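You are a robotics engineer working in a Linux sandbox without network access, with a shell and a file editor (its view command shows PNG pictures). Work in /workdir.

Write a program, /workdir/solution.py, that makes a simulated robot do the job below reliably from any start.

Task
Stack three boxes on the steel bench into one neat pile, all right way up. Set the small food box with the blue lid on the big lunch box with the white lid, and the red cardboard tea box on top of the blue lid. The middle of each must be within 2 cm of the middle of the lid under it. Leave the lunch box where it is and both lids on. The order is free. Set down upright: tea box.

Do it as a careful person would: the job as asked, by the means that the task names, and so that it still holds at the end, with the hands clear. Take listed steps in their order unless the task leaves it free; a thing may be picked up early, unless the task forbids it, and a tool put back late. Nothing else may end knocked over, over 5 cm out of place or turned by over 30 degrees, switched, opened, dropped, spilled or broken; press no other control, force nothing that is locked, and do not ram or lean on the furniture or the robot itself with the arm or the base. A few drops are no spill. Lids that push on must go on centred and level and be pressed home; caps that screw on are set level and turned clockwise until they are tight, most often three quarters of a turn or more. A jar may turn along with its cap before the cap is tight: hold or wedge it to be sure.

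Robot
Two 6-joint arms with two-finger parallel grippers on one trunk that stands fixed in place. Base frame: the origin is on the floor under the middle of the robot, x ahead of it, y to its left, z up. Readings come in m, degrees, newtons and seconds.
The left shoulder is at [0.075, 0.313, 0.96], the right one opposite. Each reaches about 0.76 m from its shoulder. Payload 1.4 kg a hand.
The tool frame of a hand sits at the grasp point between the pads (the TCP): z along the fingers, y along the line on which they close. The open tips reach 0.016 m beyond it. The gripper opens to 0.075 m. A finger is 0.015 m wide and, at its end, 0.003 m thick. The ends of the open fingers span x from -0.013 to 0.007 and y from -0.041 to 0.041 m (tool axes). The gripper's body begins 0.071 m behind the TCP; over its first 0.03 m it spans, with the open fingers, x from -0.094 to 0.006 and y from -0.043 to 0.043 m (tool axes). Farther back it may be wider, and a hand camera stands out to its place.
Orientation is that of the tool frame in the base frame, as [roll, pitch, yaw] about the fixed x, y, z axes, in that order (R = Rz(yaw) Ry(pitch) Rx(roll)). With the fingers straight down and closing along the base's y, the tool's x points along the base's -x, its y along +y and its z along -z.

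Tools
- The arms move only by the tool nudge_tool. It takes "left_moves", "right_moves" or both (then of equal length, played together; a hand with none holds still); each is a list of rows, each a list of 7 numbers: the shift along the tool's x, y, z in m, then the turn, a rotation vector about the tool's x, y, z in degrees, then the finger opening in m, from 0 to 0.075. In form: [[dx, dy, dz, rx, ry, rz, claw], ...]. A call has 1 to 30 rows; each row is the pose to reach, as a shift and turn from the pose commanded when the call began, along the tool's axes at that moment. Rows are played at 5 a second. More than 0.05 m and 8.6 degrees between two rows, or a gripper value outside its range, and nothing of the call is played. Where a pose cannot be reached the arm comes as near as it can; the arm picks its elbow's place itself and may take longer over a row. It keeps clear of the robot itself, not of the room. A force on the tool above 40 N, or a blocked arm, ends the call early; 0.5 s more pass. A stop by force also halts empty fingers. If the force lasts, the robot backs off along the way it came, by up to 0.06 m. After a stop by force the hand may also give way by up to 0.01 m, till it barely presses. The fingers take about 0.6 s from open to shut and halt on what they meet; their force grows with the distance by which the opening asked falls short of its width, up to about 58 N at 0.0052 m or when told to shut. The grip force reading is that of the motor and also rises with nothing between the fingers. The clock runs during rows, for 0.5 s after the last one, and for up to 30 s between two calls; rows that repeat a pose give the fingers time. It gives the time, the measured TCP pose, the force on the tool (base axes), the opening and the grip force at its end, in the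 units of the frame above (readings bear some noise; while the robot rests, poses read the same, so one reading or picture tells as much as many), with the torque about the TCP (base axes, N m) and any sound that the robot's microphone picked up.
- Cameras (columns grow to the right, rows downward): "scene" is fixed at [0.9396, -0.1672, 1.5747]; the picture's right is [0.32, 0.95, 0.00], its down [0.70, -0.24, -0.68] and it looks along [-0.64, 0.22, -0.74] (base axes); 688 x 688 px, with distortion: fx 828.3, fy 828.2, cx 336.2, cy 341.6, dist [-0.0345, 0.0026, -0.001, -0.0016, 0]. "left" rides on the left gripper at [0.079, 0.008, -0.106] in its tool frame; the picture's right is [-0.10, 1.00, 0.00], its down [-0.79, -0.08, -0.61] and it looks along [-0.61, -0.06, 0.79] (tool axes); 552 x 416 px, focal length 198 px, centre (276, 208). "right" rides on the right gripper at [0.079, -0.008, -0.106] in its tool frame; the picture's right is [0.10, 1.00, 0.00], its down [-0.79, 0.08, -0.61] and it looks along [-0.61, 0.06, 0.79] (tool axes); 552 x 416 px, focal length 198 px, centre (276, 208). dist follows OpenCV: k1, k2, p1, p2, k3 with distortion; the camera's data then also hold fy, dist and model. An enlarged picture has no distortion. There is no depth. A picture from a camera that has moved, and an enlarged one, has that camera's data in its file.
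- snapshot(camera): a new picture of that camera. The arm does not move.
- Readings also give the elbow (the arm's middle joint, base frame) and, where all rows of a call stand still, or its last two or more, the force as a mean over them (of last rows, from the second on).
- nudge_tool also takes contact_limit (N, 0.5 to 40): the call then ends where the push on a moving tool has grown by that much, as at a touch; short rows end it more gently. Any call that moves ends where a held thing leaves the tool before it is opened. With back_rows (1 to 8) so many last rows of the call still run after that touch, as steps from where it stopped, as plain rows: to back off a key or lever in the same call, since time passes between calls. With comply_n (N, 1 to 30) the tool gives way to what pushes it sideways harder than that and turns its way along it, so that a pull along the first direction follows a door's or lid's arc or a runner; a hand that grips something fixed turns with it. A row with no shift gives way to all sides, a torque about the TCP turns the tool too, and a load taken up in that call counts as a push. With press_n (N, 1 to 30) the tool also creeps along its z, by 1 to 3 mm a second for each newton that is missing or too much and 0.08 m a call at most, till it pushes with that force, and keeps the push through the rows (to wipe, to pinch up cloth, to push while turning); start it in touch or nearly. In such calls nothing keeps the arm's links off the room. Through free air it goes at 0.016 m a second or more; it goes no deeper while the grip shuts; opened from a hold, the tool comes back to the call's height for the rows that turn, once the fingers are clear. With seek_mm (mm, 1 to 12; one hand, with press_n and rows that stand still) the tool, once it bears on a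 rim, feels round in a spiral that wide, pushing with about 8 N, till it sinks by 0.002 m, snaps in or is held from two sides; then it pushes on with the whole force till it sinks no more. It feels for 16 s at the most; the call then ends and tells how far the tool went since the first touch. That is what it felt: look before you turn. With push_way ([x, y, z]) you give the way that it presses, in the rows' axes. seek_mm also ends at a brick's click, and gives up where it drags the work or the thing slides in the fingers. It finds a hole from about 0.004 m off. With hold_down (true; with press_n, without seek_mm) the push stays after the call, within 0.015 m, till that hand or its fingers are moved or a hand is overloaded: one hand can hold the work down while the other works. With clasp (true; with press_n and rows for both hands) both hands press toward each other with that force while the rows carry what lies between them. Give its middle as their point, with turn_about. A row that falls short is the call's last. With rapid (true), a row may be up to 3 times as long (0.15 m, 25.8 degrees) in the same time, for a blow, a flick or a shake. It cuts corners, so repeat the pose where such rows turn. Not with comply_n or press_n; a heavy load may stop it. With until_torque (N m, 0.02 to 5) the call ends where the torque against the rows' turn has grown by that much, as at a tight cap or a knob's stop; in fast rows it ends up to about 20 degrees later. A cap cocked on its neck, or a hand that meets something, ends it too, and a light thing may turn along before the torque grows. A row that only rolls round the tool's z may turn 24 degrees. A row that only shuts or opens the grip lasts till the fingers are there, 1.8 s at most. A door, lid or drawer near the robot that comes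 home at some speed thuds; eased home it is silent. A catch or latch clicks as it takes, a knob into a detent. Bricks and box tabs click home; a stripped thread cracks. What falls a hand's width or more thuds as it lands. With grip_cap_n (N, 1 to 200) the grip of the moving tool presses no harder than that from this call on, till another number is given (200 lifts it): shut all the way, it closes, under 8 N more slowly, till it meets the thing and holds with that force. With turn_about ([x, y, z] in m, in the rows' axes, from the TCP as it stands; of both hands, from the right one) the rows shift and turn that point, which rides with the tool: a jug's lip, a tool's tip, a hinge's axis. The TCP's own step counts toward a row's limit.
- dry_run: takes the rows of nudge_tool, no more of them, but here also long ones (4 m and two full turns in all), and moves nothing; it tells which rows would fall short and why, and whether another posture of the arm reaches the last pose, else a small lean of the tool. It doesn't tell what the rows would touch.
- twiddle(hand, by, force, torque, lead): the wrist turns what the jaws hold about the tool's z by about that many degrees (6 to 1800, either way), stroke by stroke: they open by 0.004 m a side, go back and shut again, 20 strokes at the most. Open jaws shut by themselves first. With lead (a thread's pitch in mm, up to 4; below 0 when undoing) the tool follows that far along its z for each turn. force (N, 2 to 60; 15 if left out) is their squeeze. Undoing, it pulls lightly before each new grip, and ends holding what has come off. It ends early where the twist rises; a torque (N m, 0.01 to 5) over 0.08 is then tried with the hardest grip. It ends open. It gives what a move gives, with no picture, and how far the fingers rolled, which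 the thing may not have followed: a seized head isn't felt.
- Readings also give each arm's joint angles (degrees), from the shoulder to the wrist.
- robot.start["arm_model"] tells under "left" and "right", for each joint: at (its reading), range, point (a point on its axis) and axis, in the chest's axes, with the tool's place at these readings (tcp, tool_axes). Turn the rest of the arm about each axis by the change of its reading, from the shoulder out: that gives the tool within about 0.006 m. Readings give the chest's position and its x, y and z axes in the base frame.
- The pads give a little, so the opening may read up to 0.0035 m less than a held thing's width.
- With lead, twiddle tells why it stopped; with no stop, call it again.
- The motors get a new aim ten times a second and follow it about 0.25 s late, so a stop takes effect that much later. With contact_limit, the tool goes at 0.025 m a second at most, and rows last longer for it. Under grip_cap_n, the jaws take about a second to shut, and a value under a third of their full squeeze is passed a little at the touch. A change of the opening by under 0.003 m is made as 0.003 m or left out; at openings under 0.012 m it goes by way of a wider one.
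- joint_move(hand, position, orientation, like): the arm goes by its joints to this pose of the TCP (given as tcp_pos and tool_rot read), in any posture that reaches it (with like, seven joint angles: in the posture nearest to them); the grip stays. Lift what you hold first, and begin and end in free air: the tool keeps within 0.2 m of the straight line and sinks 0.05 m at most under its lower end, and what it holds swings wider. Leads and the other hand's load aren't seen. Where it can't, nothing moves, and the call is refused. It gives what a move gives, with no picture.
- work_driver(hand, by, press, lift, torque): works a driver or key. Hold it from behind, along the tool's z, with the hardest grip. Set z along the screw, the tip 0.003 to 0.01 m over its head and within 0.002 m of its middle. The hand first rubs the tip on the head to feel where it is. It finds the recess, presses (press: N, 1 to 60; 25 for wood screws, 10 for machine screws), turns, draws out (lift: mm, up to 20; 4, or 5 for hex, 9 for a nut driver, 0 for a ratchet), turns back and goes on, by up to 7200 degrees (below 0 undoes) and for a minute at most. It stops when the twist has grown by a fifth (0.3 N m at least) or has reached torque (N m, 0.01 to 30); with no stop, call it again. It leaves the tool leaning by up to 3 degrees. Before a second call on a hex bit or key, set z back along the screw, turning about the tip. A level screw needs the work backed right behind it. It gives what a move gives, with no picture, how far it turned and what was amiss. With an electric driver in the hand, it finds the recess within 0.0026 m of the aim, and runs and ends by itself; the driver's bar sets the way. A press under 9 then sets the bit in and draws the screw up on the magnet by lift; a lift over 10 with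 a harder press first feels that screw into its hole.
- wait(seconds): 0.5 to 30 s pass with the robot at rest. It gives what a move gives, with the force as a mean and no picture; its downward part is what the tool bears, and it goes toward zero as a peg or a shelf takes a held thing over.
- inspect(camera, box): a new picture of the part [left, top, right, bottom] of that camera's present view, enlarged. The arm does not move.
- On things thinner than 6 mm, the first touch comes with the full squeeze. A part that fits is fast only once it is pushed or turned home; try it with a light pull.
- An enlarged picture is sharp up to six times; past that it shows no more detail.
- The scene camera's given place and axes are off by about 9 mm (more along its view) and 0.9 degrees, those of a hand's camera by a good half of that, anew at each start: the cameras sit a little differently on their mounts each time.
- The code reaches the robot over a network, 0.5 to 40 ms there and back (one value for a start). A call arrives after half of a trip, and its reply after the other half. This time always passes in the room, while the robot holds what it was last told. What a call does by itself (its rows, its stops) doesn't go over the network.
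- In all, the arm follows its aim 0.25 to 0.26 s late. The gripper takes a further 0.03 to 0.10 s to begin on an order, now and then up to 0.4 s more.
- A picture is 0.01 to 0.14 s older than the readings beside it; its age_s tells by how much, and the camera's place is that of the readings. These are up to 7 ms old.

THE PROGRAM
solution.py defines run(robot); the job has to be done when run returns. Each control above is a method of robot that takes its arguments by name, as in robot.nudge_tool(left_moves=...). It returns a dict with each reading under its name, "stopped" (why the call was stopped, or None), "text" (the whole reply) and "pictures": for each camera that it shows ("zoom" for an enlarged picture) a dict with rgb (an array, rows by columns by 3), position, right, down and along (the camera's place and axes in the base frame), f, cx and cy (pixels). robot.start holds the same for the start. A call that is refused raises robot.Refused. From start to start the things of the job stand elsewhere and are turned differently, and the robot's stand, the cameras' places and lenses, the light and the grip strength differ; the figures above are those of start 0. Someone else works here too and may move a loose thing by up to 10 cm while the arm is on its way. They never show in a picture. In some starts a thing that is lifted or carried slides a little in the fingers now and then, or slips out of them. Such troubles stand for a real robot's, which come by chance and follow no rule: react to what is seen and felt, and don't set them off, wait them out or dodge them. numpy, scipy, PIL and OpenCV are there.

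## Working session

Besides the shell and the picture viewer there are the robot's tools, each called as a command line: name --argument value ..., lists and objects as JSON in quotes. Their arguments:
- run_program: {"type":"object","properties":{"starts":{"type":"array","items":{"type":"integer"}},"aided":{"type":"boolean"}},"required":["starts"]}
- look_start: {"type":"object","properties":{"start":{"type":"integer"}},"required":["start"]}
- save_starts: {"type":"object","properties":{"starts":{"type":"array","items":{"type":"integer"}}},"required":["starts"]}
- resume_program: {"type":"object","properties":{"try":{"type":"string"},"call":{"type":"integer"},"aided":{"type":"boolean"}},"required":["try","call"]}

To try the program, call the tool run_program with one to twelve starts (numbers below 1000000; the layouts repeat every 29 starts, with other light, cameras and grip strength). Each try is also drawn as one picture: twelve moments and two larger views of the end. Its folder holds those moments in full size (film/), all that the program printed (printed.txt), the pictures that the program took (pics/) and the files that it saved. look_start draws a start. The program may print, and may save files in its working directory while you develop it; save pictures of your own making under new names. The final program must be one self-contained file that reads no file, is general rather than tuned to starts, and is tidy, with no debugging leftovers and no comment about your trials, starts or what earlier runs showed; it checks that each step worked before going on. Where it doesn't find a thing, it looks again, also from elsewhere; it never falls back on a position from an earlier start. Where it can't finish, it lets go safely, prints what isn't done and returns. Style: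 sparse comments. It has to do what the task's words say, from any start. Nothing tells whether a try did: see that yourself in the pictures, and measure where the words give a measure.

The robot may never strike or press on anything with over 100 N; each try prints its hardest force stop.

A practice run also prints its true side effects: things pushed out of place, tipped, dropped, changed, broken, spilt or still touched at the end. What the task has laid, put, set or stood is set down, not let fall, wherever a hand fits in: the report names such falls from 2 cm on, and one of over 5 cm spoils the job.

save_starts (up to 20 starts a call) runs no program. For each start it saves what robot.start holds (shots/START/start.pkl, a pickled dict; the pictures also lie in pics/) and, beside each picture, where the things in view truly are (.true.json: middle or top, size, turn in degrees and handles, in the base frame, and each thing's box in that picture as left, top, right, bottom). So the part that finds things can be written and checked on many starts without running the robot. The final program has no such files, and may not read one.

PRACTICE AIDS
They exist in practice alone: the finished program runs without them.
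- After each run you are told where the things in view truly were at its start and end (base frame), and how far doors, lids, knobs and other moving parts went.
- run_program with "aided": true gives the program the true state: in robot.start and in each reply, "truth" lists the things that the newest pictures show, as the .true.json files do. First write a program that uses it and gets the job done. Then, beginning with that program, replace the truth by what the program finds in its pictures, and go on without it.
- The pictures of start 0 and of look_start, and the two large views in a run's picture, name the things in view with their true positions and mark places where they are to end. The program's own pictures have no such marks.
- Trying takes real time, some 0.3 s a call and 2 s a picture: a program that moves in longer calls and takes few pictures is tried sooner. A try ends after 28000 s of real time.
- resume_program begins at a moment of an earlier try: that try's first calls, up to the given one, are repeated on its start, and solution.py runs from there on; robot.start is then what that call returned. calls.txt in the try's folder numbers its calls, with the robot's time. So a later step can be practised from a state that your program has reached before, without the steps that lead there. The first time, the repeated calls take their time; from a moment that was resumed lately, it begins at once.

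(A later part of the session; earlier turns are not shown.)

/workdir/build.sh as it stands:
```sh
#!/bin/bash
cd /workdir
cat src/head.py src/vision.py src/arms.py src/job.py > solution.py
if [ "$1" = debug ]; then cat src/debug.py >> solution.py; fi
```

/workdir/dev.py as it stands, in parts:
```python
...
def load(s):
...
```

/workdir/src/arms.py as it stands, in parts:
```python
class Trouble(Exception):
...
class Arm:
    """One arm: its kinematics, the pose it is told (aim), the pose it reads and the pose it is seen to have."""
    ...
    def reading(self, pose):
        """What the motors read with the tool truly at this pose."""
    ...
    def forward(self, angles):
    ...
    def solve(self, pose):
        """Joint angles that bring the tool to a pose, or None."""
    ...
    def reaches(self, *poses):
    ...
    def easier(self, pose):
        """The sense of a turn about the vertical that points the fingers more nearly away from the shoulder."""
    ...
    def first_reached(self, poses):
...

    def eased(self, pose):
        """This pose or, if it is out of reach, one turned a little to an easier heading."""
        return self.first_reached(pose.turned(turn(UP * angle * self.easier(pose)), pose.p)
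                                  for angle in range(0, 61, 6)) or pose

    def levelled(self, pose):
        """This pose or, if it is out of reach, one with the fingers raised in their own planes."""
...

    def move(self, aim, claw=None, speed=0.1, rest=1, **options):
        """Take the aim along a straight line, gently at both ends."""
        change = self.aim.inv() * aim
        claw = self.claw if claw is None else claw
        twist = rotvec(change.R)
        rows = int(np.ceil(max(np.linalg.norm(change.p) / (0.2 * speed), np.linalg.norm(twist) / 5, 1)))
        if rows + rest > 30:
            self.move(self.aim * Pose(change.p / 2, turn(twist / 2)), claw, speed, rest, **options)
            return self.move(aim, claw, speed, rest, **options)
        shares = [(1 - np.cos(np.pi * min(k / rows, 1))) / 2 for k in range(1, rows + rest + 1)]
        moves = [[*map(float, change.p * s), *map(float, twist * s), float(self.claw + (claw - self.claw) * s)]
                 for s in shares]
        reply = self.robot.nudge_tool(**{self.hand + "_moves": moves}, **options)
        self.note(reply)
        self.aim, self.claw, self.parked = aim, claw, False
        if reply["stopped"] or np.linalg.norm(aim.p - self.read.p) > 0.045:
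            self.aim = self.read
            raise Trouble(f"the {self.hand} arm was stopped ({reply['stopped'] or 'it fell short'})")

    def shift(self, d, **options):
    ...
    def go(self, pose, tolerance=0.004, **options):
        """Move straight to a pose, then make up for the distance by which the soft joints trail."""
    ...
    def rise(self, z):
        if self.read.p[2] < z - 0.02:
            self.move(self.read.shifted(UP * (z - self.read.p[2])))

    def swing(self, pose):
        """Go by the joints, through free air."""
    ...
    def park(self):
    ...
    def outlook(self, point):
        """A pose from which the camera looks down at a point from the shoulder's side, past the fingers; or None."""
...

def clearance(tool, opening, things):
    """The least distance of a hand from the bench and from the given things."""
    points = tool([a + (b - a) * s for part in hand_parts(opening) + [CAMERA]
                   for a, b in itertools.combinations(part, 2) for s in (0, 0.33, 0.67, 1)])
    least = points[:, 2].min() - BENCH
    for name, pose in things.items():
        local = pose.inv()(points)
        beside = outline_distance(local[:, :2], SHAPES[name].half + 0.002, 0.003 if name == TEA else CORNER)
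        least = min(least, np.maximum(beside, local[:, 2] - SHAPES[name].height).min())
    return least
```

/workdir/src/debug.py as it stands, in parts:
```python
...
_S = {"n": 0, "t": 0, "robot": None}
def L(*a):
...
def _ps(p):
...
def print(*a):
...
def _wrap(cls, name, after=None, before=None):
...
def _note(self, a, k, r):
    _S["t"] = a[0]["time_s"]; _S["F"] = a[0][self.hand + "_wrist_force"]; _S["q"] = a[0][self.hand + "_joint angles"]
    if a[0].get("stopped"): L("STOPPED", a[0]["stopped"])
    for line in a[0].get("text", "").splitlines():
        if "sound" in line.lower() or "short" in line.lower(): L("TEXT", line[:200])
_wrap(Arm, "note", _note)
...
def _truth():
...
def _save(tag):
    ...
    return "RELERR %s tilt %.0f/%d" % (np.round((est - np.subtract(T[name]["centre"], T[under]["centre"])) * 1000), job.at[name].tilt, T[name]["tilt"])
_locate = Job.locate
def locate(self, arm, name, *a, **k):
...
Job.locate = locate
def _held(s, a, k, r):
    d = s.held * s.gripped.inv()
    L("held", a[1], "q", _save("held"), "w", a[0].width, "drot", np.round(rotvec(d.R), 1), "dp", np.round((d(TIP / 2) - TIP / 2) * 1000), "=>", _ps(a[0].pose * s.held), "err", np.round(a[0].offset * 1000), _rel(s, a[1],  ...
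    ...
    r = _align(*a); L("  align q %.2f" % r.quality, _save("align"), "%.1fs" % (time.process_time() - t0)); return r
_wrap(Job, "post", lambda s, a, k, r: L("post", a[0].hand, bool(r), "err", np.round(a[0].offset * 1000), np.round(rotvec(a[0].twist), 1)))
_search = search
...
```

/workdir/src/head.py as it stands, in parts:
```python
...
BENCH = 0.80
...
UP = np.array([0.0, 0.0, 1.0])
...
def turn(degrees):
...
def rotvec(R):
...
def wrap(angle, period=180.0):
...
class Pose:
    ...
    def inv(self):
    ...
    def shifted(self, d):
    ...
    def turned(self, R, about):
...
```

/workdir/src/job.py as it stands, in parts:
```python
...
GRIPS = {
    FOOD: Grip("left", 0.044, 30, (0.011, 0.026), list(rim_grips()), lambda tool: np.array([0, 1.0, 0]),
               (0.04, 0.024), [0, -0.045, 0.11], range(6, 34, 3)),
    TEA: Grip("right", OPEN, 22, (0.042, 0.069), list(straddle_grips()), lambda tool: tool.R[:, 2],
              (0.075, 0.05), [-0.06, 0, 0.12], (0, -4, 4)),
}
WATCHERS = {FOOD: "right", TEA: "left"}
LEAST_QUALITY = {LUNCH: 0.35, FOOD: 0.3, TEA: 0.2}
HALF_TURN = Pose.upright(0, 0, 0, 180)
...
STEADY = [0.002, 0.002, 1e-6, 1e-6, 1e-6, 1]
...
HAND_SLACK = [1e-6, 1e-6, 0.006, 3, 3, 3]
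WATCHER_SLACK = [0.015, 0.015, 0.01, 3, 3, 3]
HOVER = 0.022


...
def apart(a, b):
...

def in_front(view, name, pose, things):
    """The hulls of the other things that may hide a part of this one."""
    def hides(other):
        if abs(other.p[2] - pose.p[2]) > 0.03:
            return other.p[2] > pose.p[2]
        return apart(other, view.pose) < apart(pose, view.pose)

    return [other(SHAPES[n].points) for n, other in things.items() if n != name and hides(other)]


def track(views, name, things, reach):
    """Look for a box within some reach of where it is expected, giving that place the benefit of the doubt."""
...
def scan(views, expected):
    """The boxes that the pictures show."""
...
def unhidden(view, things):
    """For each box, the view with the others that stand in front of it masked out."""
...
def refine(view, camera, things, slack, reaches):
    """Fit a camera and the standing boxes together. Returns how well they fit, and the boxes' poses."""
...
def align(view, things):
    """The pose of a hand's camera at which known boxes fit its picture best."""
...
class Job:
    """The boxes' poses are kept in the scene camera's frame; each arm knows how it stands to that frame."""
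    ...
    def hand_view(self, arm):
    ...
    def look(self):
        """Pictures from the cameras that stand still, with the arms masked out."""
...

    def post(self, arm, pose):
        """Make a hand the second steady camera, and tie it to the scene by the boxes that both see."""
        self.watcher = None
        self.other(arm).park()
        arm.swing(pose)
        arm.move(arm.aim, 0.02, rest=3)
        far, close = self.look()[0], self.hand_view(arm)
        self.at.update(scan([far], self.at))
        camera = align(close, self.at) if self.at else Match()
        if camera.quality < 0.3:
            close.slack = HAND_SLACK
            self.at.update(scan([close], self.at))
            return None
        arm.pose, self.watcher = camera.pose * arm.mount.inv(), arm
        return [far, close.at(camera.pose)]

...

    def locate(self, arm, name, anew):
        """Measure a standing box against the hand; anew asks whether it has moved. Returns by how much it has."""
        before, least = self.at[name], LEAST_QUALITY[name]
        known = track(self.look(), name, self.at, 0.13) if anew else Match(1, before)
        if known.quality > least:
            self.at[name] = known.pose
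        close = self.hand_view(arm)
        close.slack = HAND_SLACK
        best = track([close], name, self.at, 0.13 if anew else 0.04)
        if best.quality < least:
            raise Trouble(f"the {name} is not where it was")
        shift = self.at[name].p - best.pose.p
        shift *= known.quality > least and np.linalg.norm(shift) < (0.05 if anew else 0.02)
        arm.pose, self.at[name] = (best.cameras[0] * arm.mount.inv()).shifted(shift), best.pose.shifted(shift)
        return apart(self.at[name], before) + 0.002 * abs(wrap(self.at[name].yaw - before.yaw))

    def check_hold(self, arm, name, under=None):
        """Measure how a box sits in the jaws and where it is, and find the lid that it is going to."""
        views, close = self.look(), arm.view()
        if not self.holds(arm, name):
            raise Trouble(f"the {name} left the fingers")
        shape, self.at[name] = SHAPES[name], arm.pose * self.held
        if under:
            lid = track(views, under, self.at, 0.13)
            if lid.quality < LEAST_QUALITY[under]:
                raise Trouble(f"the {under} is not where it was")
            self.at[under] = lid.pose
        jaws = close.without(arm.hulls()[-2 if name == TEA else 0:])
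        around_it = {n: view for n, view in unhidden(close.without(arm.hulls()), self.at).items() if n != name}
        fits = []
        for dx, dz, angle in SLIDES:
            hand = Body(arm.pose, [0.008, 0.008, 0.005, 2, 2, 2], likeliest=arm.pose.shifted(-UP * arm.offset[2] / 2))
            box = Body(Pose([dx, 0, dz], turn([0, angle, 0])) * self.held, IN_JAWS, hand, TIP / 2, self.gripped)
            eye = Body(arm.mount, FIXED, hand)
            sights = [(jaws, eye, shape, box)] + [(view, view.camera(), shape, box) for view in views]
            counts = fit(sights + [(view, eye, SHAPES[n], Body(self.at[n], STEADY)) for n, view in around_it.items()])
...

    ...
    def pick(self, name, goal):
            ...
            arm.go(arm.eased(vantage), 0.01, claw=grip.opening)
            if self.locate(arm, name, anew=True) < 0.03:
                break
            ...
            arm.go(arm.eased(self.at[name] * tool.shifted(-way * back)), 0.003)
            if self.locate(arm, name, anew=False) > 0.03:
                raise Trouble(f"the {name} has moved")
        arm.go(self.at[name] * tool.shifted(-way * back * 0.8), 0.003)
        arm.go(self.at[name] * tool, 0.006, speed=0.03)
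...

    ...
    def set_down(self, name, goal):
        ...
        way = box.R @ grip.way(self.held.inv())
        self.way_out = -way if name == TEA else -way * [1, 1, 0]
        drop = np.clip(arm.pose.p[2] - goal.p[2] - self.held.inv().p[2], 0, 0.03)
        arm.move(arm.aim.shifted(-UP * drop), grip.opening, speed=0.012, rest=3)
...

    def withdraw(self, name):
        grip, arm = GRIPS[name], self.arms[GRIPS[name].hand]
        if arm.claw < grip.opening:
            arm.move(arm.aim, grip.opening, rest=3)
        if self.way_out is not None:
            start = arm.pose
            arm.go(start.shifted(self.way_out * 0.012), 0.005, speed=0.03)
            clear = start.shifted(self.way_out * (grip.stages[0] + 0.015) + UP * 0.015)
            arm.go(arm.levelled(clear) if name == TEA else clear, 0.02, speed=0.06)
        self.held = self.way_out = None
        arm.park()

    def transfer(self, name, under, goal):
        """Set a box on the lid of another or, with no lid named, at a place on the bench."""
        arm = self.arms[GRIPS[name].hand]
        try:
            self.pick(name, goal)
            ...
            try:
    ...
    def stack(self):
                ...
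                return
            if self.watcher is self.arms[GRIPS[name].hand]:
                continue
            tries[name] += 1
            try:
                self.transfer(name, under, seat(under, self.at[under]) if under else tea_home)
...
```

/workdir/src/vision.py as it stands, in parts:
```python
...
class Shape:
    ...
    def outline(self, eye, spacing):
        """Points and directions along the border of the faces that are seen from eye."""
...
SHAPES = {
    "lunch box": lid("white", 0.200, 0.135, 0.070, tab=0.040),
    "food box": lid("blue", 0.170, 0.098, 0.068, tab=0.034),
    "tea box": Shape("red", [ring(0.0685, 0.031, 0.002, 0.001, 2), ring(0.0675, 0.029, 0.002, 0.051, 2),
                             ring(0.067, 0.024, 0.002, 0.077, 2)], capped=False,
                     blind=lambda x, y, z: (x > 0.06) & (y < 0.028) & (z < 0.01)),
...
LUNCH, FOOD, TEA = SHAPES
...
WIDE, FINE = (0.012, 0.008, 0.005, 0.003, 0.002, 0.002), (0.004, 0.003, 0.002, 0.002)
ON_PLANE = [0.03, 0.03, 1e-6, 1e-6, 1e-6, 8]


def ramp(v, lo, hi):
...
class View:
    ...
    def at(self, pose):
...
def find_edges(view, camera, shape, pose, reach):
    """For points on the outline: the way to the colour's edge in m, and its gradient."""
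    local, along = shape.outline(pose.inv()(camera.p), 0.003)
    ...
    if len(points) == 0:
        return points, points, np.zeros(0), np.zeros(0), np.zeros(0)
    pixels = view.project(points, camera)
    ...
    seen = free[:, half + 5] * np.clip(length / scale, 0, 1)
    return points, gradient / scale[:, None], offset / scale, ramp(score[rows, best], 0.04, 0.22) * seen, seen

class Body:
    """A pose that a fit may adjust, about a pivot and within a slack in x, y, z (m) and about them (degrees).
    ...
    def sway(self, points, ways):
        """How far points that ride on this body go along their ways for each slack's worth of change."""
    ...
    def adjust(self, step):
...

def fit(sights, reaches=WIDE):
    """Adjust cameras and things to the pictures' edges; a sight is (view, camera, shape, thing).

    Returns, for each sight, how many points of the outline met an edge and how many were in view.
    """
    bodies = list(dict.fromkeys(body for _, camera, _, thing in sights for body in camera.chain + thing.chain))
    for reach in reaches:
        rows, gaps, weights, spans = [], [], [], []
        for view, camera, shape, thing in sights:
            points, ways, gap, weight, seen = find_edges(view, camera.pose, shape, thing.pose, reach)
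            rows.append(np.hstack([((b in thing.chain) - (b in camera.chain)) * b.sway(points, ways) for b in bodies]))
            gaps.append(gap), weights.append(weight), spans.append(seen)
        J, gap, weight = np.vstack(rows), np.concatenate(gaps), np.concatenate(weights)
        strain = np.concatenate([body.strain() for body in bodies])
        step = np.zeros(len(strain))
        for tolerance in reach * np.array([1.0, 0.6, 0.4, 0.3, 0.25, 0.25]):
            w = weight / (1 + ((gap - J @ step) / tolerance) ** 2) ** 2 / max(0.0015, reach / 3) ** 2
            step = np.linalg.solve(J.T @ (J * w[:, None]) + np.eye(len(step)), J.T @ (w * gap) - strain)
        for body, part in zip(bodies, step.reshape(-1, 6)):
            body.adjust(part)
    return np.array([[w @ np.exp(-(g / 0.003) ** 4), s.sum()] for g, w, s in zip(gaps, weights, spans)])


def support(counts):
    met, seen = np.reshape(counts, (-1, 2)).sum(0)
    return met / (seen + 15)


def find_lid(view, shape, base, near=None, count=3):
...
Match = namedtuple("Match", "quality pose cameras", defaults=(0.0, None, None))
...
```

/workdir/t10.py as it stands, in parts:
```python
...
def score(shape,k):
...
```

```bash
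cd /workdir && W=200 ./lg 016_start4 20 42 all | grep -v "track\|search"; echo; W=200 ./lg 016_start4 42 57 all | grep -v "track\|search"; echo; W=220 ./lg 016_start4 116 130 all | grep -v "track\|search"; cd runs/016_start4; python ../../mont.py ../../v/a.jpg 4 320 fit_002.jpg fit_003.jpg fit_004.jpg fit_008.jpg fit_017.jpg fit_018.jpg fit_019.jpg ../016_start0/fit_000.jpg
```

```text
 22.7 go l 1 calls [0.363 0.217 0.976] miss [2. -1. -2.] lag [0. -1. -3.] w 0.0439 F [-0.4, 1.5, 2.2]
 22.7 locate food q [0.48 0.84] #2 [0.459 0.213 0.8 ] y-90.2 off 0 err [-20. -4. -3.] [-0.9 1.1 -2.6]
 22.7 true food [0.48, 0.22, 0.83] y-90.0 | tea [0.491, -0.295, 0.839] y0.0 | lunc [0.49, -0.01, 0.831] y-90.0 t0
 25.9 go l 2 calls [0.371 0.217 0.864] miss [-1. -0. 0.] lag [2. -1. -1.] w 0.0439 F [-0.3, 0.6, 0.5]
 25.9 locate food q [0.8] #3 [0.459 0.213 0.8 ] y-90.1 off 0 err [-14. -2. -5.] [-0.1 0.7 -1.9]
 25.9 true food [0.48, 0.22, 0.83] y-90.0 | tea [0.491, -0.295, 0.839] y0.0 | lunc [0.49, -0.01, 0.831] y-90.0 t0
 26.9 go l 1 calls [0.383 0.216 0.864] miss [2. 1. -0.] lag [3. -0. 4.] w 0.0439 F [-0.5, 0.6, -4.2]
 26.9 locate food q [0.81] #4 [0.459 0.213 0.8 ] y-89.8 off 0 err [-11. -3. -7.] [0.1 0.5 -1.7]
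 26.9 true food [0.48, 0.22, 0.83] y-90.0 | tea [0.491, -0.295, 0.839] y0.0 | lunc [0.49, -0.01, 0.831] y-90.0 t0
 27.9 go l 1 calls [0.39 0.216 0.864] miss [1. 0. -0.] lag [3. -0. 3.] w 0.0439 F [-0.3, 0.0, -3.7]
 29.5 go l 1 calls [0.411 0.217 0.869] miss [-1. -0. -5.] lag [2. -0. -2.] w 0.0439 F [-2.4, 1.0, 2.8]
 35.9 go l 1 calls [0.4 0.217 0.863] miss [-2. -0. 3.] lag [0. -0. 4.] w 0.0436 F [1.3, -0.3, -2.9]
 37.6 go l 1 calls [0.357 0.216 0.884] miss [-1. 0. -3.] lag [-1. 0. 2.] w 0.0436 F [2.5, -0.8, -2.8]
 41.3 PRINT Trying again: the fingers missed the food.
 41.3 survey lunc [0.469 -0.019 0.8 ] y90.1 | food [0.472 0.212 0.8 ] y-93.1 | tea [0.472 -0.304 0.8 ] y-179.3 offsets inf inf RELERR [-1. 2. -0.] tilt 0/0 RELERR [3. -3. 0.] tilt 0/0
 41.3 true food [0.494, 0.219, 0.83] y-93.0 | tea [0.491, -0.295, 0.839] y0.0 | lunc [0.49, -0.01, 0.831] y-90.0 t0
 41.3 plan food dip 12 heading 52

 44.7 go l 1 calls [0.377 0.222 0.975] miss [1. -0. -2.] lag [-2. -2. -3.] w 0.0436 F [-0.7, 0.9, 2.7]
 44.7 locate food q [0.51 0.81] #6 [0.472 0.212 0.8 ] y-93.3 off 1 err [-19. -3. -4.] [-0.9 0.8 -2.8]
 44.7 true food [0.494, 0.219, 0.83] y-93.0 | tea [0.491, -0.295, 0.839] y0.0 | lunc [0.49, -0.01, 0.831] y-90.0 t0
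 47.9 go l 2 calls [0.382 0.22 0.861] miss [1. 1. 2.] lag [2. 1. 1.] w 0.0436 F [-0.4, 0.5, -2.5]
 47.9 locate food q [0.81] #7 [0.472 0.212 0.8 ] y-94.0 off 1 err [-19. -7. -4.] [-0.7 0.5 -2.4]
 47.9 true food [0.494, 0.219, 0.83] y-93.0 | tea [0.491, -0.295, 0.839] y0.0 | lunc [0.49, -0.01, 0.831] y-90.0 t0
 48.9 go l 1 calls [0.399 0.222 0.862] miss [1. -1. 1.] lag [2. 0. 2.] w 0.0436 F [0.3, -1.4, -5.8]
 48.9 locate food q [0.79] #8 [0.472 0.212 0.8 ] y-93.5 off 1 err [-20. -5. -4.] [-0.6 0.5 -2.6]
 48.9 true food [0.494, 0.219, 0.83] y-93.0 | tea [0.491, -0.295, 0.839] y0.0 | lunc [0.49, -0.01, 0.831] y-90.0 t0
 50.0 go l 1 calls [0.403 0.221 0.863] miss [1. -1. -0.] lag [2. -1. 2.] w 0.0436 F [-1.1, 0.0, -2.4]
 51.5 go l 1 calls [0.424 0.219 0.867] miss [-0. 0. -4.] lag [2. -1. -2.] w 0.0436 F [-2.3, 1.2, 3.0]
 54.6 picked food w 0.0168 q [-12. 36. 0. 146. -74. 37. 73.]
 56.0 go l 1 calls [0.423 0.217 0.896] miss [2. 0. 4.] lag [2. 1. 8.] w 0.0162 F [1.7, 0.2, -4.0]
 56.0 held food q [0.57 0.69 0.72 0.81 0. ] #11 w 0.0162 drot [3.9 -0.1 2.2] dp [-1. 1. 3.] => [0.477 0.215 0.829] y-93.7 t8.4 err [-17. -7. -6.] 
 56.0 true food [0.501, 0.217, 0.859] y-95.0 t9 | tea [0.491, -0.295, 0.839] y0.0 | lunc [0.49, -0.01, 0.831] y-90.0 t0

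 116.5 go r 4 calls [0.474 -0.048 1.002] miss [0. -0. 2.] lag [1. 4. 7.] w 0.0657 F [2.1, 0.6, 0.4]
 116.5 held tea q [0.68 0.41 0.43 0. 0.05] #28 w 0.0657 drot [1.4 4.2 1.1] dp [-1. 0. -2.] => [0.47 -0.022 0.944] y89.7 t3.4 err [-19. -12. -4.] RELERR [-0. 6. 4.] tilt 3/4
 116.5 true food [0.495, -0.008, 0.896] y-88.0 | tea [0.493, -0.011, 0.979] y91.0 t4 | lunc [0.49, -0.01, 0.831] y-90.0 t0
 118.3 shift [2. -3. -5.] -> [474.2 -50. 992.1] lag [1. 3. 3.] F [0.0, 0.3, -0.5]
 118.3 lower to 0.9865
 119.3 shift [-0. -0. -4.] -> [475.1 -48.6 988.7] lag [0. 1. 2.] F [3.8, 0.7, 2.2]
 120.4 shift [-0. -0. -4.] -> [475. -48.1 988.4] lag [0. 1. -1.] F [6.1, 1.8, 3.6]
 121.3 shift [-0. -0. -4.] -> [475.7 -46.6 987.8] lag [-1. -1. -5.] F [5.8, 0.1, 3.9]
 123.1 set down tea [0.475 -0.024 0.934] y-87.3 tool [0.474 -0.046 0.983] y-90.7 t125.7 q [18. 44. 0. 53. 65. 32. -64.]
 125.6 go r 2 calls [0.476 -0.056 0.992] miss [-1. -0. -2.] lag [0. -1. -5.] w 0.0749 F [1.7, 1.2, 1.2]
 127.2 TEXT right hand out of reach, approached as far as the arm can: row 5 (row 5: joint 4 at its end (1 is at the shoulder); short by 0.009 m and 0.0 degrees)
 128.1 TEXT right hand out of reach, approached as far as the arm can: row 2 (row 2: joint 4 at its end (1 is at the shoulder); short by 0.007 m and 0.0 degrees)
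 128.1 PRINT Trying again: the right arm was stopped (it fell short).
 128.1 survey lunc [0.47 -0.017 0.8 ] y90.2 | food [0.475 -0.022 0.866] y-86.9 | tea [0.476 -0.02 0.934] y92.4 offsets 7 3 RELERR [0. -9. -0.] tilt 0/0 RELERR [2. 5. 0.] tilt 0/0
 128.1 true food [0.495, -0.006, 0.896] y-88.0 | tea [0.494, -0.008, 0.973] y92.0 | lunc [0.49, -0.01, 0.831] y-90.0 t0
 128.1 PRINT Done: the threees are stacked.
```

View /workdir/v/a.jpg

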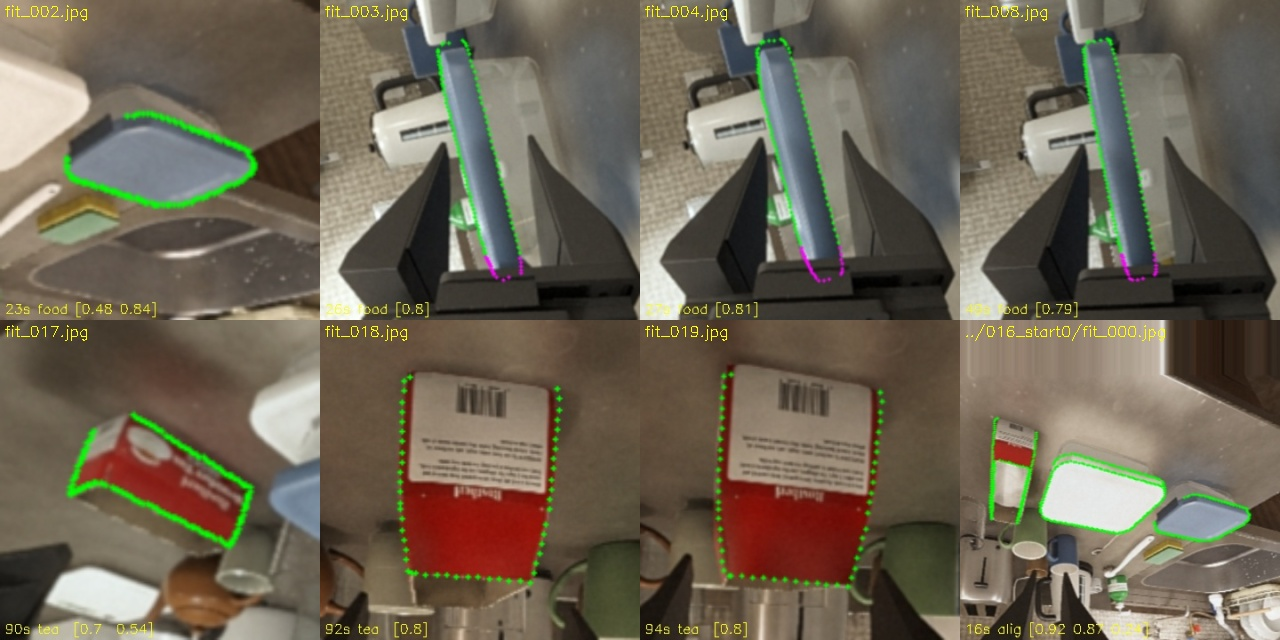

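```bash
cd /workdir && tail -12 runs/016_start4/calls.txt | cut -c1-400; head -4 runs/016_start4/calls.txt | cut -c1-400; cat > t15.py <<'E'
from dev import *
class R: pass
r=R(); r.start=load(4)[0]
a=Arm(r,"right"); print(a.range.T)
q=np.array([18,44,53,65,32,-64.])
s=a.forward(q)[0]; print(s.p, s.R[:,2], a.solve(s))
back=-s.R[:,2]
for label,d in [("back",back*0.09+UP*0.015),("up",UP*0.06),("mix",back*0.03+UP*0.04),("level",back*[1,1,0]*0.09)]:
  for ang in (0,10,20,30):
    out=[]
    for t in (0.25,0.5,0.75,1):
        p=(s*Pose([0,0,0],turn([0,-ang*t,0]))).shifted(d*t)
        k=a.solve(p); out.append("  None  " if k is None else "%3.0f %3.0f "%(k[3],k[4]))
    print(label,ang,out)
E
python t15.py
```

```text
113 119.3 s nudge_tool
114 120.4 s nudge_tool
115 121.3 s nudge_tool
116 123.1 s nudge_tool
117 124.6 s nudge_tool
118 125.6 s nudge_tool
119 127.2 s nudge_tool
120 128.1 s nudge_tool
121 128.1 s snapshot
122 128.2 s snapshot
123 131.7 s joint_move
124 133.2 s joint_move
1 1.4 s nudge_tool
2 3.3 s nudge_tool
3 4.7 s nudge_tool
4 5.7 s joint_move
[[-146.  -86.   25.  -86.    4. -116.]
 [ 171.  116.  173.   86.  176.  116.]]
[ 0.4947 -0.0326  0.9877] [-0.1064  0.8572 -0.504 ] [ 18.0035  43.7788  53.4378  64.6728  32.0038 -63.9099]
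back 0 [' 73  31 ', ' 83  31 ', '  None  ', '  None  ']
back 10 [' 70  29 ', ' 77  26 ', '  None  ', '  None  ']
back 20 [' 67  26 ', ' 71  21 ', ' 79  15 ', '  None  ']
back 30 [' 63  24 ', ' 64  16 ', ' 68   8 ', '  None  ']
up 0 [' 69  32 ', ' 74  32 ', ' 79  32 ', '  None  ']
up 10 [' 65  30 ', ' 65  27 ', ' 65  25 ', ' 64  22 ']
up 20 [' 61  27 ', ' 56  22 ', ' 49  18 ', ' 36  13 ']
up 30 [' 57  25 ', ' 45  18 ', ' 21  12 ', '-32   8 ']
mix 0 [' 70  32 ', ' 75  32 ', ' 82  31 ', '  None  ']
mix 10 [' 66  29 ', ' 68  27 ', ' 70  24 ', ' 72  21 ']
mix 20 [' 63  27 ', ' 60  22 ', ' 57  17 ', ' 50  12 ']
mix 30 [' 59  24 ', ' 50  17 ', ' 31  10 ', '-30   5 ']
level 0 [' 69  31 ', ' 74  31 ', ' 79  30 ', ' 84  30 ']
level 10 [' 66  29 ', ' 69  26 ', ' 73  23 ', ' 80  20 ']
level 20 [' 63  26 ', ' 64  21 ', ' 68  15 ', ' 79  10 ']
level 30 [' 60  24 ', ' 57  16 ', ' 59   8 ', '  None  ']
```

```bash
cd /workdir && python - <<'E'
p='src/vision.py'; s=open(p).read()
old=s[s.index('def fit(sights'):s.index('def support(')]
new='''def fit(sights, reaches=WIDE):
    """Adjust cameras and things to the pictures' edges; a sight is (view, camera, shape, thing).

    Returns, for each sight, how many points of the outline met an edge and how many were in view.
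    """
    bodies = list(dict.fromkeys(body for _, camera, _, thing in sights for body in camera.chain + thing.chain))
    for reach in reaches:
        rows, gaps, weights, spans = [], [], [], []
        for (view, camera, shape, thing), own in zip(sights, np.eye(len(sights))):
            points, ways, pixel, gap, weight, seen = find_edges(view, camera.pose, shape, thing.pose, reach)
            sways = [((body in thing.chain) - (body in camera.chain)) * body.sway(points, ways) for body in bodies]
            # Blur and glare swell or shrink a whole outline, which must not be taken for a change of distance.
            rows.append(np.hstack(sways + [np.outer(SWELL * pixel, own)]))
            gaps.append(gap)
            weights.append(weight)
            spans.append(seen)
        J, gap, weight = np.vstack(rows), np.concatenate(gaps), np.concatenate(weights)
        strain = np.concatenate([body.strain() for body in bodies] + [np.zeros(len(sights))])
        step = np.zeros(len(strain))
        for tolerance in reach * np.array([1.0, 0.6, 0.4, 0.3, 0.25, 0.25]):
            w = weight / (1 + ((gap - J @ step) / tolerance) ** 2) ** 2 / max(0.0015, reach / 3) ** 2
            step = np.linalg.solve(J.T @ (J * w[:, None]) + np.eye(len(step)), J.T @ (w * gap) - strain)
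        for body, part in zip(bodies, step[:-len(sights)].reshape(-1, 6)):
            body.adjust(part)
    return np.array([[w @ np.exp(-(g / 0.003) ** 4), s.sum()] for g, w, s in zip(gaps, weights, spans)])


'''
s=s.replace(old,new)
s=s.replace('''    """For points on the outline: the way to the colour's edge in m, and its gradient."""''','''    """Search for the colour's edge across the outline.

    Returns, for each point: its place, the way across, a pixel's size there, the distance to the edge,
    how clear the edge is and how well the point is in view.
    """''')
s=s.replace("return points, points, np.zeros(0), np.zeros(0), np.zeros(0)","return points, points, *np.zeros((4, 0))")
s=s.replace("    return points, gradient / scale[:, None], offset / scale, ramp(score[rows, best], 0.04, 0.22) * seen, seen",
"    return points, gradient / scale[:, None], 1 / scale, offset / scale, ramp(score[rows, best], 0.04, 0.22) * seen, seen")
s=s.replace("ON_PLANE = [0.03, 0.03, 1e-6, 1e-6, 1e-6, 8]\n","ON_PLANE = [0.03, 0.03, 1e-6, 1e-6, 1e-6, 8]\nSWELL = 0.7\n")
open(p,'w').write(s)

p='src/arms.py'; s=open(p).read()
old=s[s.index('    def eased('):s.index('    def move(self')]
new='''    def eased(self, pose):
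        """This pose or, if it is out of reach, one turned a little to an easier heading or lean."""
        return self.first_reached(raised(pose.turned(turn(UP * angle * self.easier(pose)), pose.p), lean)
                                  for lean in (0, 12, 24) for angle in range(0, 61, 6)) or pose

'''
s=s.replace(old,new)
s=s.replace('''        if reply["stopped"] or np.linalg.norm(aim.p - self.read.p) > 0.045:
            self.aim = self.read
            raise Trouble(f"the {self.hand} arm was stopped ({reply['stopped'] or 'it fell short'})")
''','''        stopped = reply["stopped"] or np.linalg.norm(aim.p - self.read.p) > 0.045 and "it fell short"
        if stopped or "out of reach" in reply["text"]:
            self.aim = self.read
        if stopped:
            raise Trouble(f"the {self.hand} arm was stopped ({stopped})")
''')
s=s.replace('''        if self.read.p[2] < z - 0.02:
            self.move(self.read.shifted(UP * (z - self.read.p[2])))
''','''        if self.pose.p[2] < z - 0.02:
            self.move(self.reading(self.eased(self.pose.shifted(UP * (z - self.pose.p[2])))))
''')
s=s.replace('''def clearance(tool''','''def raised(tool, angle):
    """A tool pose with the fingers turned in their own planes, away from the camera."""
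    return tool * Pose([0, 0, 0], turn([0, -angle, 0]))


def clearance(tool''')
open(p,'w').write(s)

p='src/job.py'; s=open(p).read()
old=s[s.index('    def locate(self'):s.index('    def check_hold(self')]
new='''    def follow(self, views, name):
        """Take note if the steady cameras show that a standing box has moved. Returns whether they see it."""
        best = track(views, name, self.at, 0.13)
        seen = best.quality > LEAST_QUALITY[name]
        if seen and difference(best.pose, self.at[name]) > 0.012:
            self.at[name] = best.pose
        return seen

    def locate(self, arm, name):
        """Find a standing box from above and measure the hand against it. Returns by how much it has moved."""
        before = self.at[name]
        seen, close = self.follow(self.look(), name), self.hand_view(arm)
        close.slack = HAND_SLACK
        best = track([close], name, self.at, 0.13)
        if best.quality < LEAST_QUALITY[name]:
            raise Trouble(f"the {name} is not where it was")
        if not seen or difference(best.pose, self.at[name]) > 0.06:
            self.at[name] = best.pose
        camera = Body(best.cameras[0].shifted(self.at[name].p - best.pose.p), WATCHER_SLACK,
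                      pivot=close.pivot, likeliest=close.pose)
        self.at[name] = refine(close, camera, self.at, STEADY, WIDE[2:])[1][name]
        arm.pose = camera.pose * arm.mount.inv()
        return difference(self.at[name], before)

    def home_in(self, arm, name):
        """Correct the hand's pose from close by, where its camera tells much less about distance and heading."""
        before = self.at[name]
        self.follow(self.look(), name)
        close = unhidden(self.hand_view(arm), self.at)[name]
        camera = Body(close.pose, NEAR_SLACK, pivot=close.pivot)
        quality = support(fit([(close, camera, SHAPES[name], Body(before))], WIDE[1:]))
        if quality < LEAST_QUALITY[name] + 0.1 or difference(self.at[name], before) > 0.03:
            raise Trouble(f"the {name} has moved")
        arm.pose, self.at[name] = camera.pose * arm.mount.inv(), before

'''
s=s.replace(old,new)
s=s.replace('''        if under:
            lid = track(views, under, self.at, 0.13)
            if lid.quality < LEAST_QUALITY[under]:
                raise Trouble(f"the {under} is not where it was")
            self.at[under] = lid.pose
''','''        if under and not self.follow(views, under):
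            raise Trouble(f"the {under} is not where it was")
''')
s=s.replace('''def in_front(view''','''def difference(a, b):
    """How far the ends of a box lie apart in two of its poses, roughly."""
    return apart(a, b) + 0.0012 * abs(wrap(a.yaw - b.yaw))


def in_front(view''')
s=s.replace("if self.locate(arm, name, anew=True) < 0.03:","if self.locate(arm, name) < 0.02:")
s=s.replace('''            if self.locate(arm, name, anew=False) > 0.03:
                raise Trouble(f"the {name} has moved")
''','''            self.home_in(arm, name)
''')
s=s.replace('''WATCHER_SLACK = [0.015, 0.015, 0.01, 3, 3, 3]
''','''WATCHER_SLACK = [0.015, 0.015, 0.01, 3, 3, 3]
NEAR_SLACK = [0.002, 0.002, 0.003, 0.6, 0.6, 0.6]
''')
s=s.replace("TEA: 0.2}","TEA: 0.15}")
s=s.replace('''        self.way_out = -way if name == TEA else -way * [1, 1, 0]
''','''        self.way_out = -np.append(way[:2], 0) / np.linalg.norm(way[:2])
''')
old=s[s.index('    def withdraw(self'):s.index('    def transfer(self')]
new='''    def withdraw(self, name):
        grip, arm = GRIPS[name], self.arms[GRIPS[name].hand]
        way, self.held, self.way_out = self.way_out, None, None
        if arm.claw < grip.opening:
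            arm.move(arm.aim, grip.opening, rest=3)
        if way is not None:
            start, far = arm.pose, way * (grip.stages[0] + 0.005) + UP * 0.005
            exits = [raised(start.shifted(far), 0)]
            if name == TEA:
                exits += [raised(start.shifted(d), lean) for lean in (10, 20) for d in (far, UP * 0.055)]
            clear = next((pose for pose in exits if arm.reaches(pose, pose.shifted(UP * 0.01))), exits[0])
            arm.go(start.shifted((clear.p - start.p) / 4), 0.005, speed=0.03)
            arm.go(clear, 0.02, speed=0.06)
        arm.park()

'''
s=s.replace(old,new)
s=s.replace('''            if self.watcher is self.arms[GRIPS[name].hand]:
                continue
            tries[name] += 1
''','''            self.watch(self.arms[WATCHERS[name]])
            tries[name] += 1
''')
old=s[s.index('    def post(self'):s.index('    def follow(self')]
new='''    def watch(self, arm, aside=0.0):
        """Make a hand the second steady camera, and tie it to the scene by the boxes that both see."""
        middle = self.at[LUNCH].p if LUNCH in self.at else np.array([0.48, 0.0, BENCH])
        pose = arm.outlook(middle + [0, aside * arm.side, 0])
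        if pose and self.watcher is arm and apart(pose, arm.pose) < 0.06:
            return
        self.watcher = None
        self.other(arm).park()
        if pose is None:
            return arm.park()
        arm.swing(pose)
        arm.move(arm.aim, 0.02, rest=3)
        far, close = self.look()[0], self.hand_view(arm)
        self.at.update(scan([far], self.at))
        camera = align(close, self.at) if self.at else Match()
        if camera.quality > 0.3:
            arm.pose, self.watcher = camera.pose * arm.mount.inv(), arm
        else:
            close.slack = HAND_SLACK
            self.at.update(scan([close], self.at))

    def survey(self, hand):
        """Find all boxes, with this hand watching if it can; a missing box is looked for from elsewhere."""
        arm, other = self.arms[hand], self.other(self.arms[hand])
        for eye, aside in [(arm, 0), (other, 0), (arm, 0.2), (other, 0.2), (arm, -0.08), (other, -0.08)]:
            self.watch(eye, aside)
            found = scan(self.look(), self.at)
            self.at.update(found)
            if len(found) == len(SHAPES):
                self.at = found
                return
        raise Trouble("not all three boxes are to be seen standing upright")

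'''
s=s.replace(old,new)
open(p,'w').write(s)

p='src/debug.py'; s=open(p).read()
old=s[s.index('_locate = Job.locate'):s.index('def _held(')]
new='''def _located(which):
    f = getattr(Job, which)
    def g(self, arm, name):
        _S.pop("best", None)
        try:
            r = f(self, arm, name)
        except Trouble:
            L(which, "FAILED", name, _save(name)); _truth(); raise
        L(which, name, "q", _save(name), _ps(self.at[name]), "off %.0f" % ((r or 0) * 1000), "err", np.round((arm.pose.p - arm.read.p) * 1000), np.round(rotvec(arm.twist), 1)); _truth()
        return r
    setattr(Job, which, g)
_located("locate"); _located("home_in")
_wrap(Job, "follow", lambda s, a, k, r: _S.pop("best", None) if r else None)
'''
s=s.replace(old,new)
s=s.replace('''_wrap(Job, "post", lambda s, a, k, r: L("post", a[0].hand, bool(r),''','''_wrap(Job, "watch", lambda s, a, k, r: L("watch", a[0].hand, bool(s.watcher),''')
s=s.replace('''L("TEXT", line[:200])''','''L("TEXT", line[:200], [k for k in a[0] if not k.startswith(("left", "right"))])''')
open(p,'w').write(s)
E
./build.sh debug && python -c "import solution"
```

```text
(no output)
```

run_program --starts '[0,4,8,9,10,11]' --aided true

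```text
start 0: the program ran to its end; ended at 209 s after 183 calls; force stops 0; side effects: none; picture: runs/017_start0/film.png
truly, at the start (base frame, m): food box middle [0.48, 0.22, 0.83], turned -90.0 degrees; lid middle [0.49, -0.01, 0.861], turned -90.0 degrees; tea box middle [0.509, -0.169, 0.839], turned 0.0 degrees; lid middle [0.48, 0.22, 0.859], turned -90.0 degrees; lunch box middle [0.49, -0.01, 0.831], turned -90.0 degrees; mug middle [0.65, -0.125, 0.847], turned -70.0 degrees
truly, at the end (base frame, m): food box middle [0.494, -0.009, 0.896], turned -91.0 degrees; lid middle [0.49, -0.01, 0.861], turned -90.0 degrees; tea box middle [0.496, -0.005, 0.973], turned 84.0 degrees; lid middle [0.494, -0.009, 0.925], turned -91.0 degrees
truly, parts that move: second bench unit drawer slides from 0 (shut) to 605 (open) mm: 0 at the start, 0 to 0 on the way, 0 at the end; toaster browning dial turns from 0 (shut) to 250 (open) degrees: 100 at the start, 100 to 100 on the way, 100 at the end; toaster lever slides from 0 (shut) to 76 (open) mm: -0 at the start, -0 to -0 on the way, -0 at the end; top bench unit drawer slides from 0 (shut) to 605 (open) mm: 0 at the start, 0 to 0 on the way, 0 at the end; kettle lid turns from 0 (shut) to 82 (open) degrees: -0 at the start, -0 to -0 on the way, -0 at the end
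Trying again: the food box is not where it was.
Done: the three boxes are stacked.

start 4: the program ran to its end; ended at 155 s after 159 calls; force stops 0; side effects: none; picture: runs/017_start4/film.png
truly, at the start (base frame, m): food box middle [0.48, 0.22, 0.83], turned -90.0 degrees; lid middle [0.49, -0.01, 0.861], turned -90.0 degrees; tea box middle [0.491, -0.295, 0.839], turned 0.0 degrees; lid middle [0.48, 0.22, 0.859], turned -90.0 degrees; handleless tea cup middle [0.635, -0.335, 0.839], turned -90.0 degrees; tumbler middle [0.65, -0.25, 0.846], turned -90.0 degrees; lunch box middle [0.49, -0.01, 0.831], turned -90.0 degrees; mug middle [0.65, -0.125, 0.847], turned -70.0 degrees; teapot lid middle [0.67, -0.458, 0.903], turned 80.0 degrees; teapot middle [0.67, -0.46, 0.847], turned 80.0 degrees; toaster browning dial middle [0.747, -0.24, 0.838], turned to 100.0 degrees (shut 0.0, open 250.0); toaster cancel button middle [0.75, -0.18, 0.838], slid to -0.0 (shut 0.0, open 0.002); top bench unit drawer middle [0.647, -0.022, 0.688], slid to 0.0 (shut 0.0, open 0.605); mug middle [0.71, -0.01, 0.847], turned -120.0 degrees
truly, at the end (base frame, m): food box middle [0.49, -0.009, 0.896], turned -86.0 degrees; lid middle [0.49, -0.01, 0.861], turned -90.0 degrees; tea box middle [0.487, -0.008, 0.973], turned 90.0 degrees; lid middle [0.49, -0.009, 0.925], turned -86.0 degrees
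truly, parts that move: toaster browning dial turns from 0 (shut) to 250 (open) degrees: 100 at the start, 100 to 100 on the way, 100 at the end; toaster cancel button slides from 0 (shut) to 2 (open) mm: -0 at the start, -0 to -0 on the way, -0 at the end; top bench unit drawer slides from 0 (shut) to 605 (open) mm: 0 at the start, 0 to 0 on the way, 0 at the end; kettle switch turns from 0 (shut) to 14 (open) degrees: 0 at the start, 0 to 0 on the way, 0 at the end; second bench unit drawer slides from 0 (shut) to 605 (open) mm: 0 at the start, 0 to 0 on the way, 0 at the end; toaster lever slides from 0 (shut) to 76 (open) mm: -0 at the start, -0 to -0 on the way, -0 at the end
Trying again: the left arm was stopped (it fell short).
Trying again: the left arm was stopped (it fell short).
Done: the three boxes are stacked.

start 8: the program ran to its end; ended at 180 s after 186 calls; force stops 0; side effects: none; picture: runs/017_start8/film.png
truly, at the start (base frame, m): food box middle [0.48, 0.27, 0.83], turned -90.0 degrees; lid middle [0.49, 0.04, 0.861], turned -90.0 degrees; tea box middle [0.481, -0.25, 0.839], turned 0.0 degrees; lid middle [0.48, 0.27, 0.859], turned -90.0 degrees; handleless tea cup middle [0.635, -0.285, 0.839], turned -90.0 degrees; tumbler middle [0.65, -0.2, 0.846], turned -90.0 degrees; teapot lid middle [0.67, -0.408, 0.903], turned 80.0 degrees; teapot middle [0.67, -0.41, 0.847], turned 80.0 degrees; lunch box middle [0.49, 0.04, 0.831], turned -90.0 degrees; mug middle [0.65, -0.075, 0.847], turned -70.0 degrees
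truly, at the end (base frame, m): food box middle [0.491, 0.042, 0.896], turned -90.0 degrees; lid middle [0.49, 0.04, 0.861], turned -90.0 degrees; tea box middle [0.492, 0.044, 0.973], turned 91.0 degrees; lid middle [0.491, 0.042, 0.925], turned -90.0 degrees
truly, parts that move: toaster browning dial turns from 0 (shut) to 250 (open) degrees: 100 at the start, 100 to 100 on the way, 100 at the end; toaster cancel button slides from 0 (shut) to 2 (open) mm: -0 at the start, -0 to -0 on the way, -0 at the end; top bench unit drawer slides from 0 (shut) to 605 (open) mm: 0 at the start, 0 to 0 on the way, 0 at the end; kettle switch turns from 0 (shut) to 14 (open) degrees: 0 at the start, 0 to 0 on the way, 0 at the end; second bench unit drawer slides from 0 (shut) to 605 (open) mm: 0 at the start, 0 to 0 on the way, 0 at the end; toaster lever slides from 0 (shut) to 76 (open) mm: -0 at the start, -0 to -0 on the way, -0 at the end
Trying again: the right arm was stopped (stopped in row 3 (right hand): the held thing left the tool; the commanded pose is now the measured one).
Done: the three boxes are stacked.

start 9: the program ran to its end; ended at 132 s after 136 calls; force stops 0; side effects: none; picture: runs/017_start9/film.png
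truly, at the start (base frame, m): food box middle [0.48, 0.27, 0.83], turned -90.0 degrees; lid middle [0.49, 0.04, 0.861], turned -90.0 degrees; tea box middle [0.408, -0.271, 0.839], turned 3.0 degrees; lid middle [0.48, 0.27, 0.859], turned -90.0 degrees; handleless tea cup middle [0.635, -0.285, 0.839], turned -90.0 degrees; tumbler middle [0.65, -0.2, 0.846], turned -90.0 degrees; teapot lid middle [0.67, -0.408, 0.903], turned 80.0 degrees; teapot middle [0.67, -0.41, 0.847], turned 80.0 degrees; mug middle [0.65, -0.075, 0.847], turned -70.0 degrees; lunch box middle [0.49, 0.04, 0.831], turned -90.0 degrees; toaster browning dial middle [0.747, -0.19, 0.838], turned to 100.0 degrees (shut 0.0, open 250.0); toaster cancel button middle [0.75, -0.13, 0.838], slid to -0.0 (shut 0.0, open 0.002); measuring jug middle [0.85, -0.335, 0.862], turned 10.0 degrees
truly, at the end (base frame, m): food box middle [0.49, 0.04, 0.896], turned -89.0 degrees; lid middle [0.49, 0.04, 0.861], turned -90.0 degrees; tea box middle [0.491, 0.044, 0.973], turned 90.0 degrees; lid middle [0.49, 0.04, 0.925], turned -89.0 degrees
truly, parts that move: toaster browning dial turns from 0 (shut) to 250 (open) degrees: 100 at the start, 100 to 100 on the way, 100 at the end; toaster cancel button slides from 0 (shut) to 2 (open) mm: -0 at the start, -0 to -0 on the way, -0 at the end; top bench unit drawer slides from 0 (shut) to 605 (open) mm: 0 at the start, 0 to 0 on the way, 0 at the end; kettle switch turns from 0 (shut) to 14 (open) degrees: 0 at the start, 0 to 0 on the way, 0 at the end; second bench unit drawer slides from 0 (shut) to 605 (open) mm: 0 at the start, 0 to 0 on the way, 0 at the end; toaster lever slides from 0 (shut) to 76 (open) mm: -0 at the start, -0 to -0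 on the way, -0 at the end
Trying again: the left arm was stopped (it fell short).
Done: the three boxes are stacked.

start 10: the program ran to its end; ended at 135 s after 147 calls; force stops 0; side effects: none; picture: runs/017_start10/film.png
truly, at the start (base frame, m): food box middle [0.48, 0.27, 0.83], turned -90.0 degrees; lid middle [0.49, 0.04, 0.861], turned -90.0 degrees; tea box middle [0.457, -0.2, 0.839], turned 0.0 degrees; lid middle [0.48, 0.27, 0.859], turned -90.0 degrees; handleless tea cup middle [0.635, -0.285, 0.839], turned -90.0 degrees; tumbler middle [0.65, -0.2, 0.846], turned -90.0 degrees; teapot lid middle [0.67, -0.408, 0.903], turned 80.0 degrees; teapot middle [0.67, -0.41, 0.847], turned 80.0 degrees; mug middle [0.65, -0.075, 0.847], turned -70.0 degrees; lunch box middle [0.49, 0.04, 0.831], turned -90.0 degrees; toaster browning dial middle [0.747, -0.19, 0.838], turned to 100.0 degrees (shut 0.0, open 250.0); toaster cancel button middle [0.75, -0.13, 0.838], slid to -0.0 (shut 0.0, open 0.002); measuring jug middle [0.85, -0.335, 0.862], turned 10.0 degrees
truly, at the end (base frame, m): food box middle [0.493, 0.04, 0.896], turned -89.0 degrees; lid middle [0.49, 0.04, 0.861], turned -90.0 degrees; tea box middle [0.497, 0.043, 0.973], turned 92.0 degrees; lid middle [0.493, 0.04, 0.925], turned -89.0 degrees
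truly, parts that move: toaster browning dial turns from 0 (shut) to 250 (open) degrees: 100 at the start, 100 to 100 on the way, 100 at the end; toaster cancel button slides from 0 (shut) to 2 (open) mm: -0 at the start, -0 to -0 on the way, -0 at the end; top bench unit drawer slides from 0 (shut) to 605 (open) mm: 0 at the start, 0 to 0 on the way, 0 at the end; second bench unit drawer slides from 0 (shut) to 605 (open) mm: 0 at the start, 0 to 0 on the way, 0 at the end; toaster lever slides from 0 (shut) to 76 (open) mm: -0 at the start, -0 to -0 on the way, -0 at the end; kettle switch turns from 0 (shut) to 14 (open) degrees: 0 at the start, 0 to 0 on the way, 0 at the end
Trying again: the left arm was stopped (it fell short).
Done: the three boxes are stacked.

start 11: the program ran to its end; ended at 151 s after 156 calls; force stops 0; side effects: none; picture: runs/017_start11/film.png
truly, at the start (base frame, m): food box middle [0.43, 0.22, 0.83], turned -90.0 degrees; lid middle [0.44, -0.01, 0.861], turned -90.0 degrees; tea box middle [0.44, -0.215, 0.839], turned 0.0 degrees; lid middle [0.43, 0.22, 0.859], turned -90.0 degrees; handleless tea cup middle [0.585, -0.335, 0.839], turned -90.0 degrees; tumbler middle [0.6, -0.25, 0.846], turned -90.0 degrees; teapot lid middle [0.62, -0.458, 0.903], turned 80.0 degrees; mug middle [0.6, -0.125, 0.847], turned -70.0 degrees; teapot middle [0.62, -0.46, 0.847], turned 80.0 degrees; lunch box middle [0.44, -0.01, 0.831], turned -90.0 degrees; top bench unit drawer middle [0.597, -0.022, 0.688], slid to 0.0 (shut 0.0, open 0.605); sponge middle [0.62, 0.315, 0.816]; measuring jug middle [0.8, -0.385, 0.862], turned 10.0 degrees; mug middle [0.66, -0.01, 0.847], turned -120.0 degrees; teaspoon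 middle [0.64, 0.13, 0.807], turned -10.0 degrees; toaster lever middle [0.806, -0.21, 0.926], slid to -0.0 (shut 0.0, open 0.076)
truly, at the end (base frame, m): food box middle [0.44, -0.01, 0.896], turned -87.0 degrees; lid middle [0.44, -0.01, 0.861], turned -90.0 degrees; tea box middle [0.441, -0.008, 0.973], turned 93.0 degrees; lid middle [0.44, -0.01, 0.925], turned -87.0 degrees; teapot lid middle [0.62, -0.458, 0.903], turned 80.0 degrees
truly, parts that move: top bench unit drawer slides from 0 (shut) to 605 (open) mm: 0 at the start, 0 to 0 on the way, 0 at the end; toaster lever slides from 0 (shut) to 76 (open) mm: -0 at the start, -0 to -0 on the way, -0 at the end; kettle switch turns from 0 (shut) to 14 (open) degrees: 0 at the start, 0 to 0 on the way, 0 at the end; second bench unit drawer slides from 0 (shut) to 605 (open) mm: 0 at the start, 0 to 0 on the way, 0 at the end; toaster browning dial turns from 0 (shut) to 250 (open) degrees: 100 at the start, 100 to 100 on the way, 100 at the end
Trying again: the left arm was stopped (it fell short).
Done: the three boxes are stacked.
```

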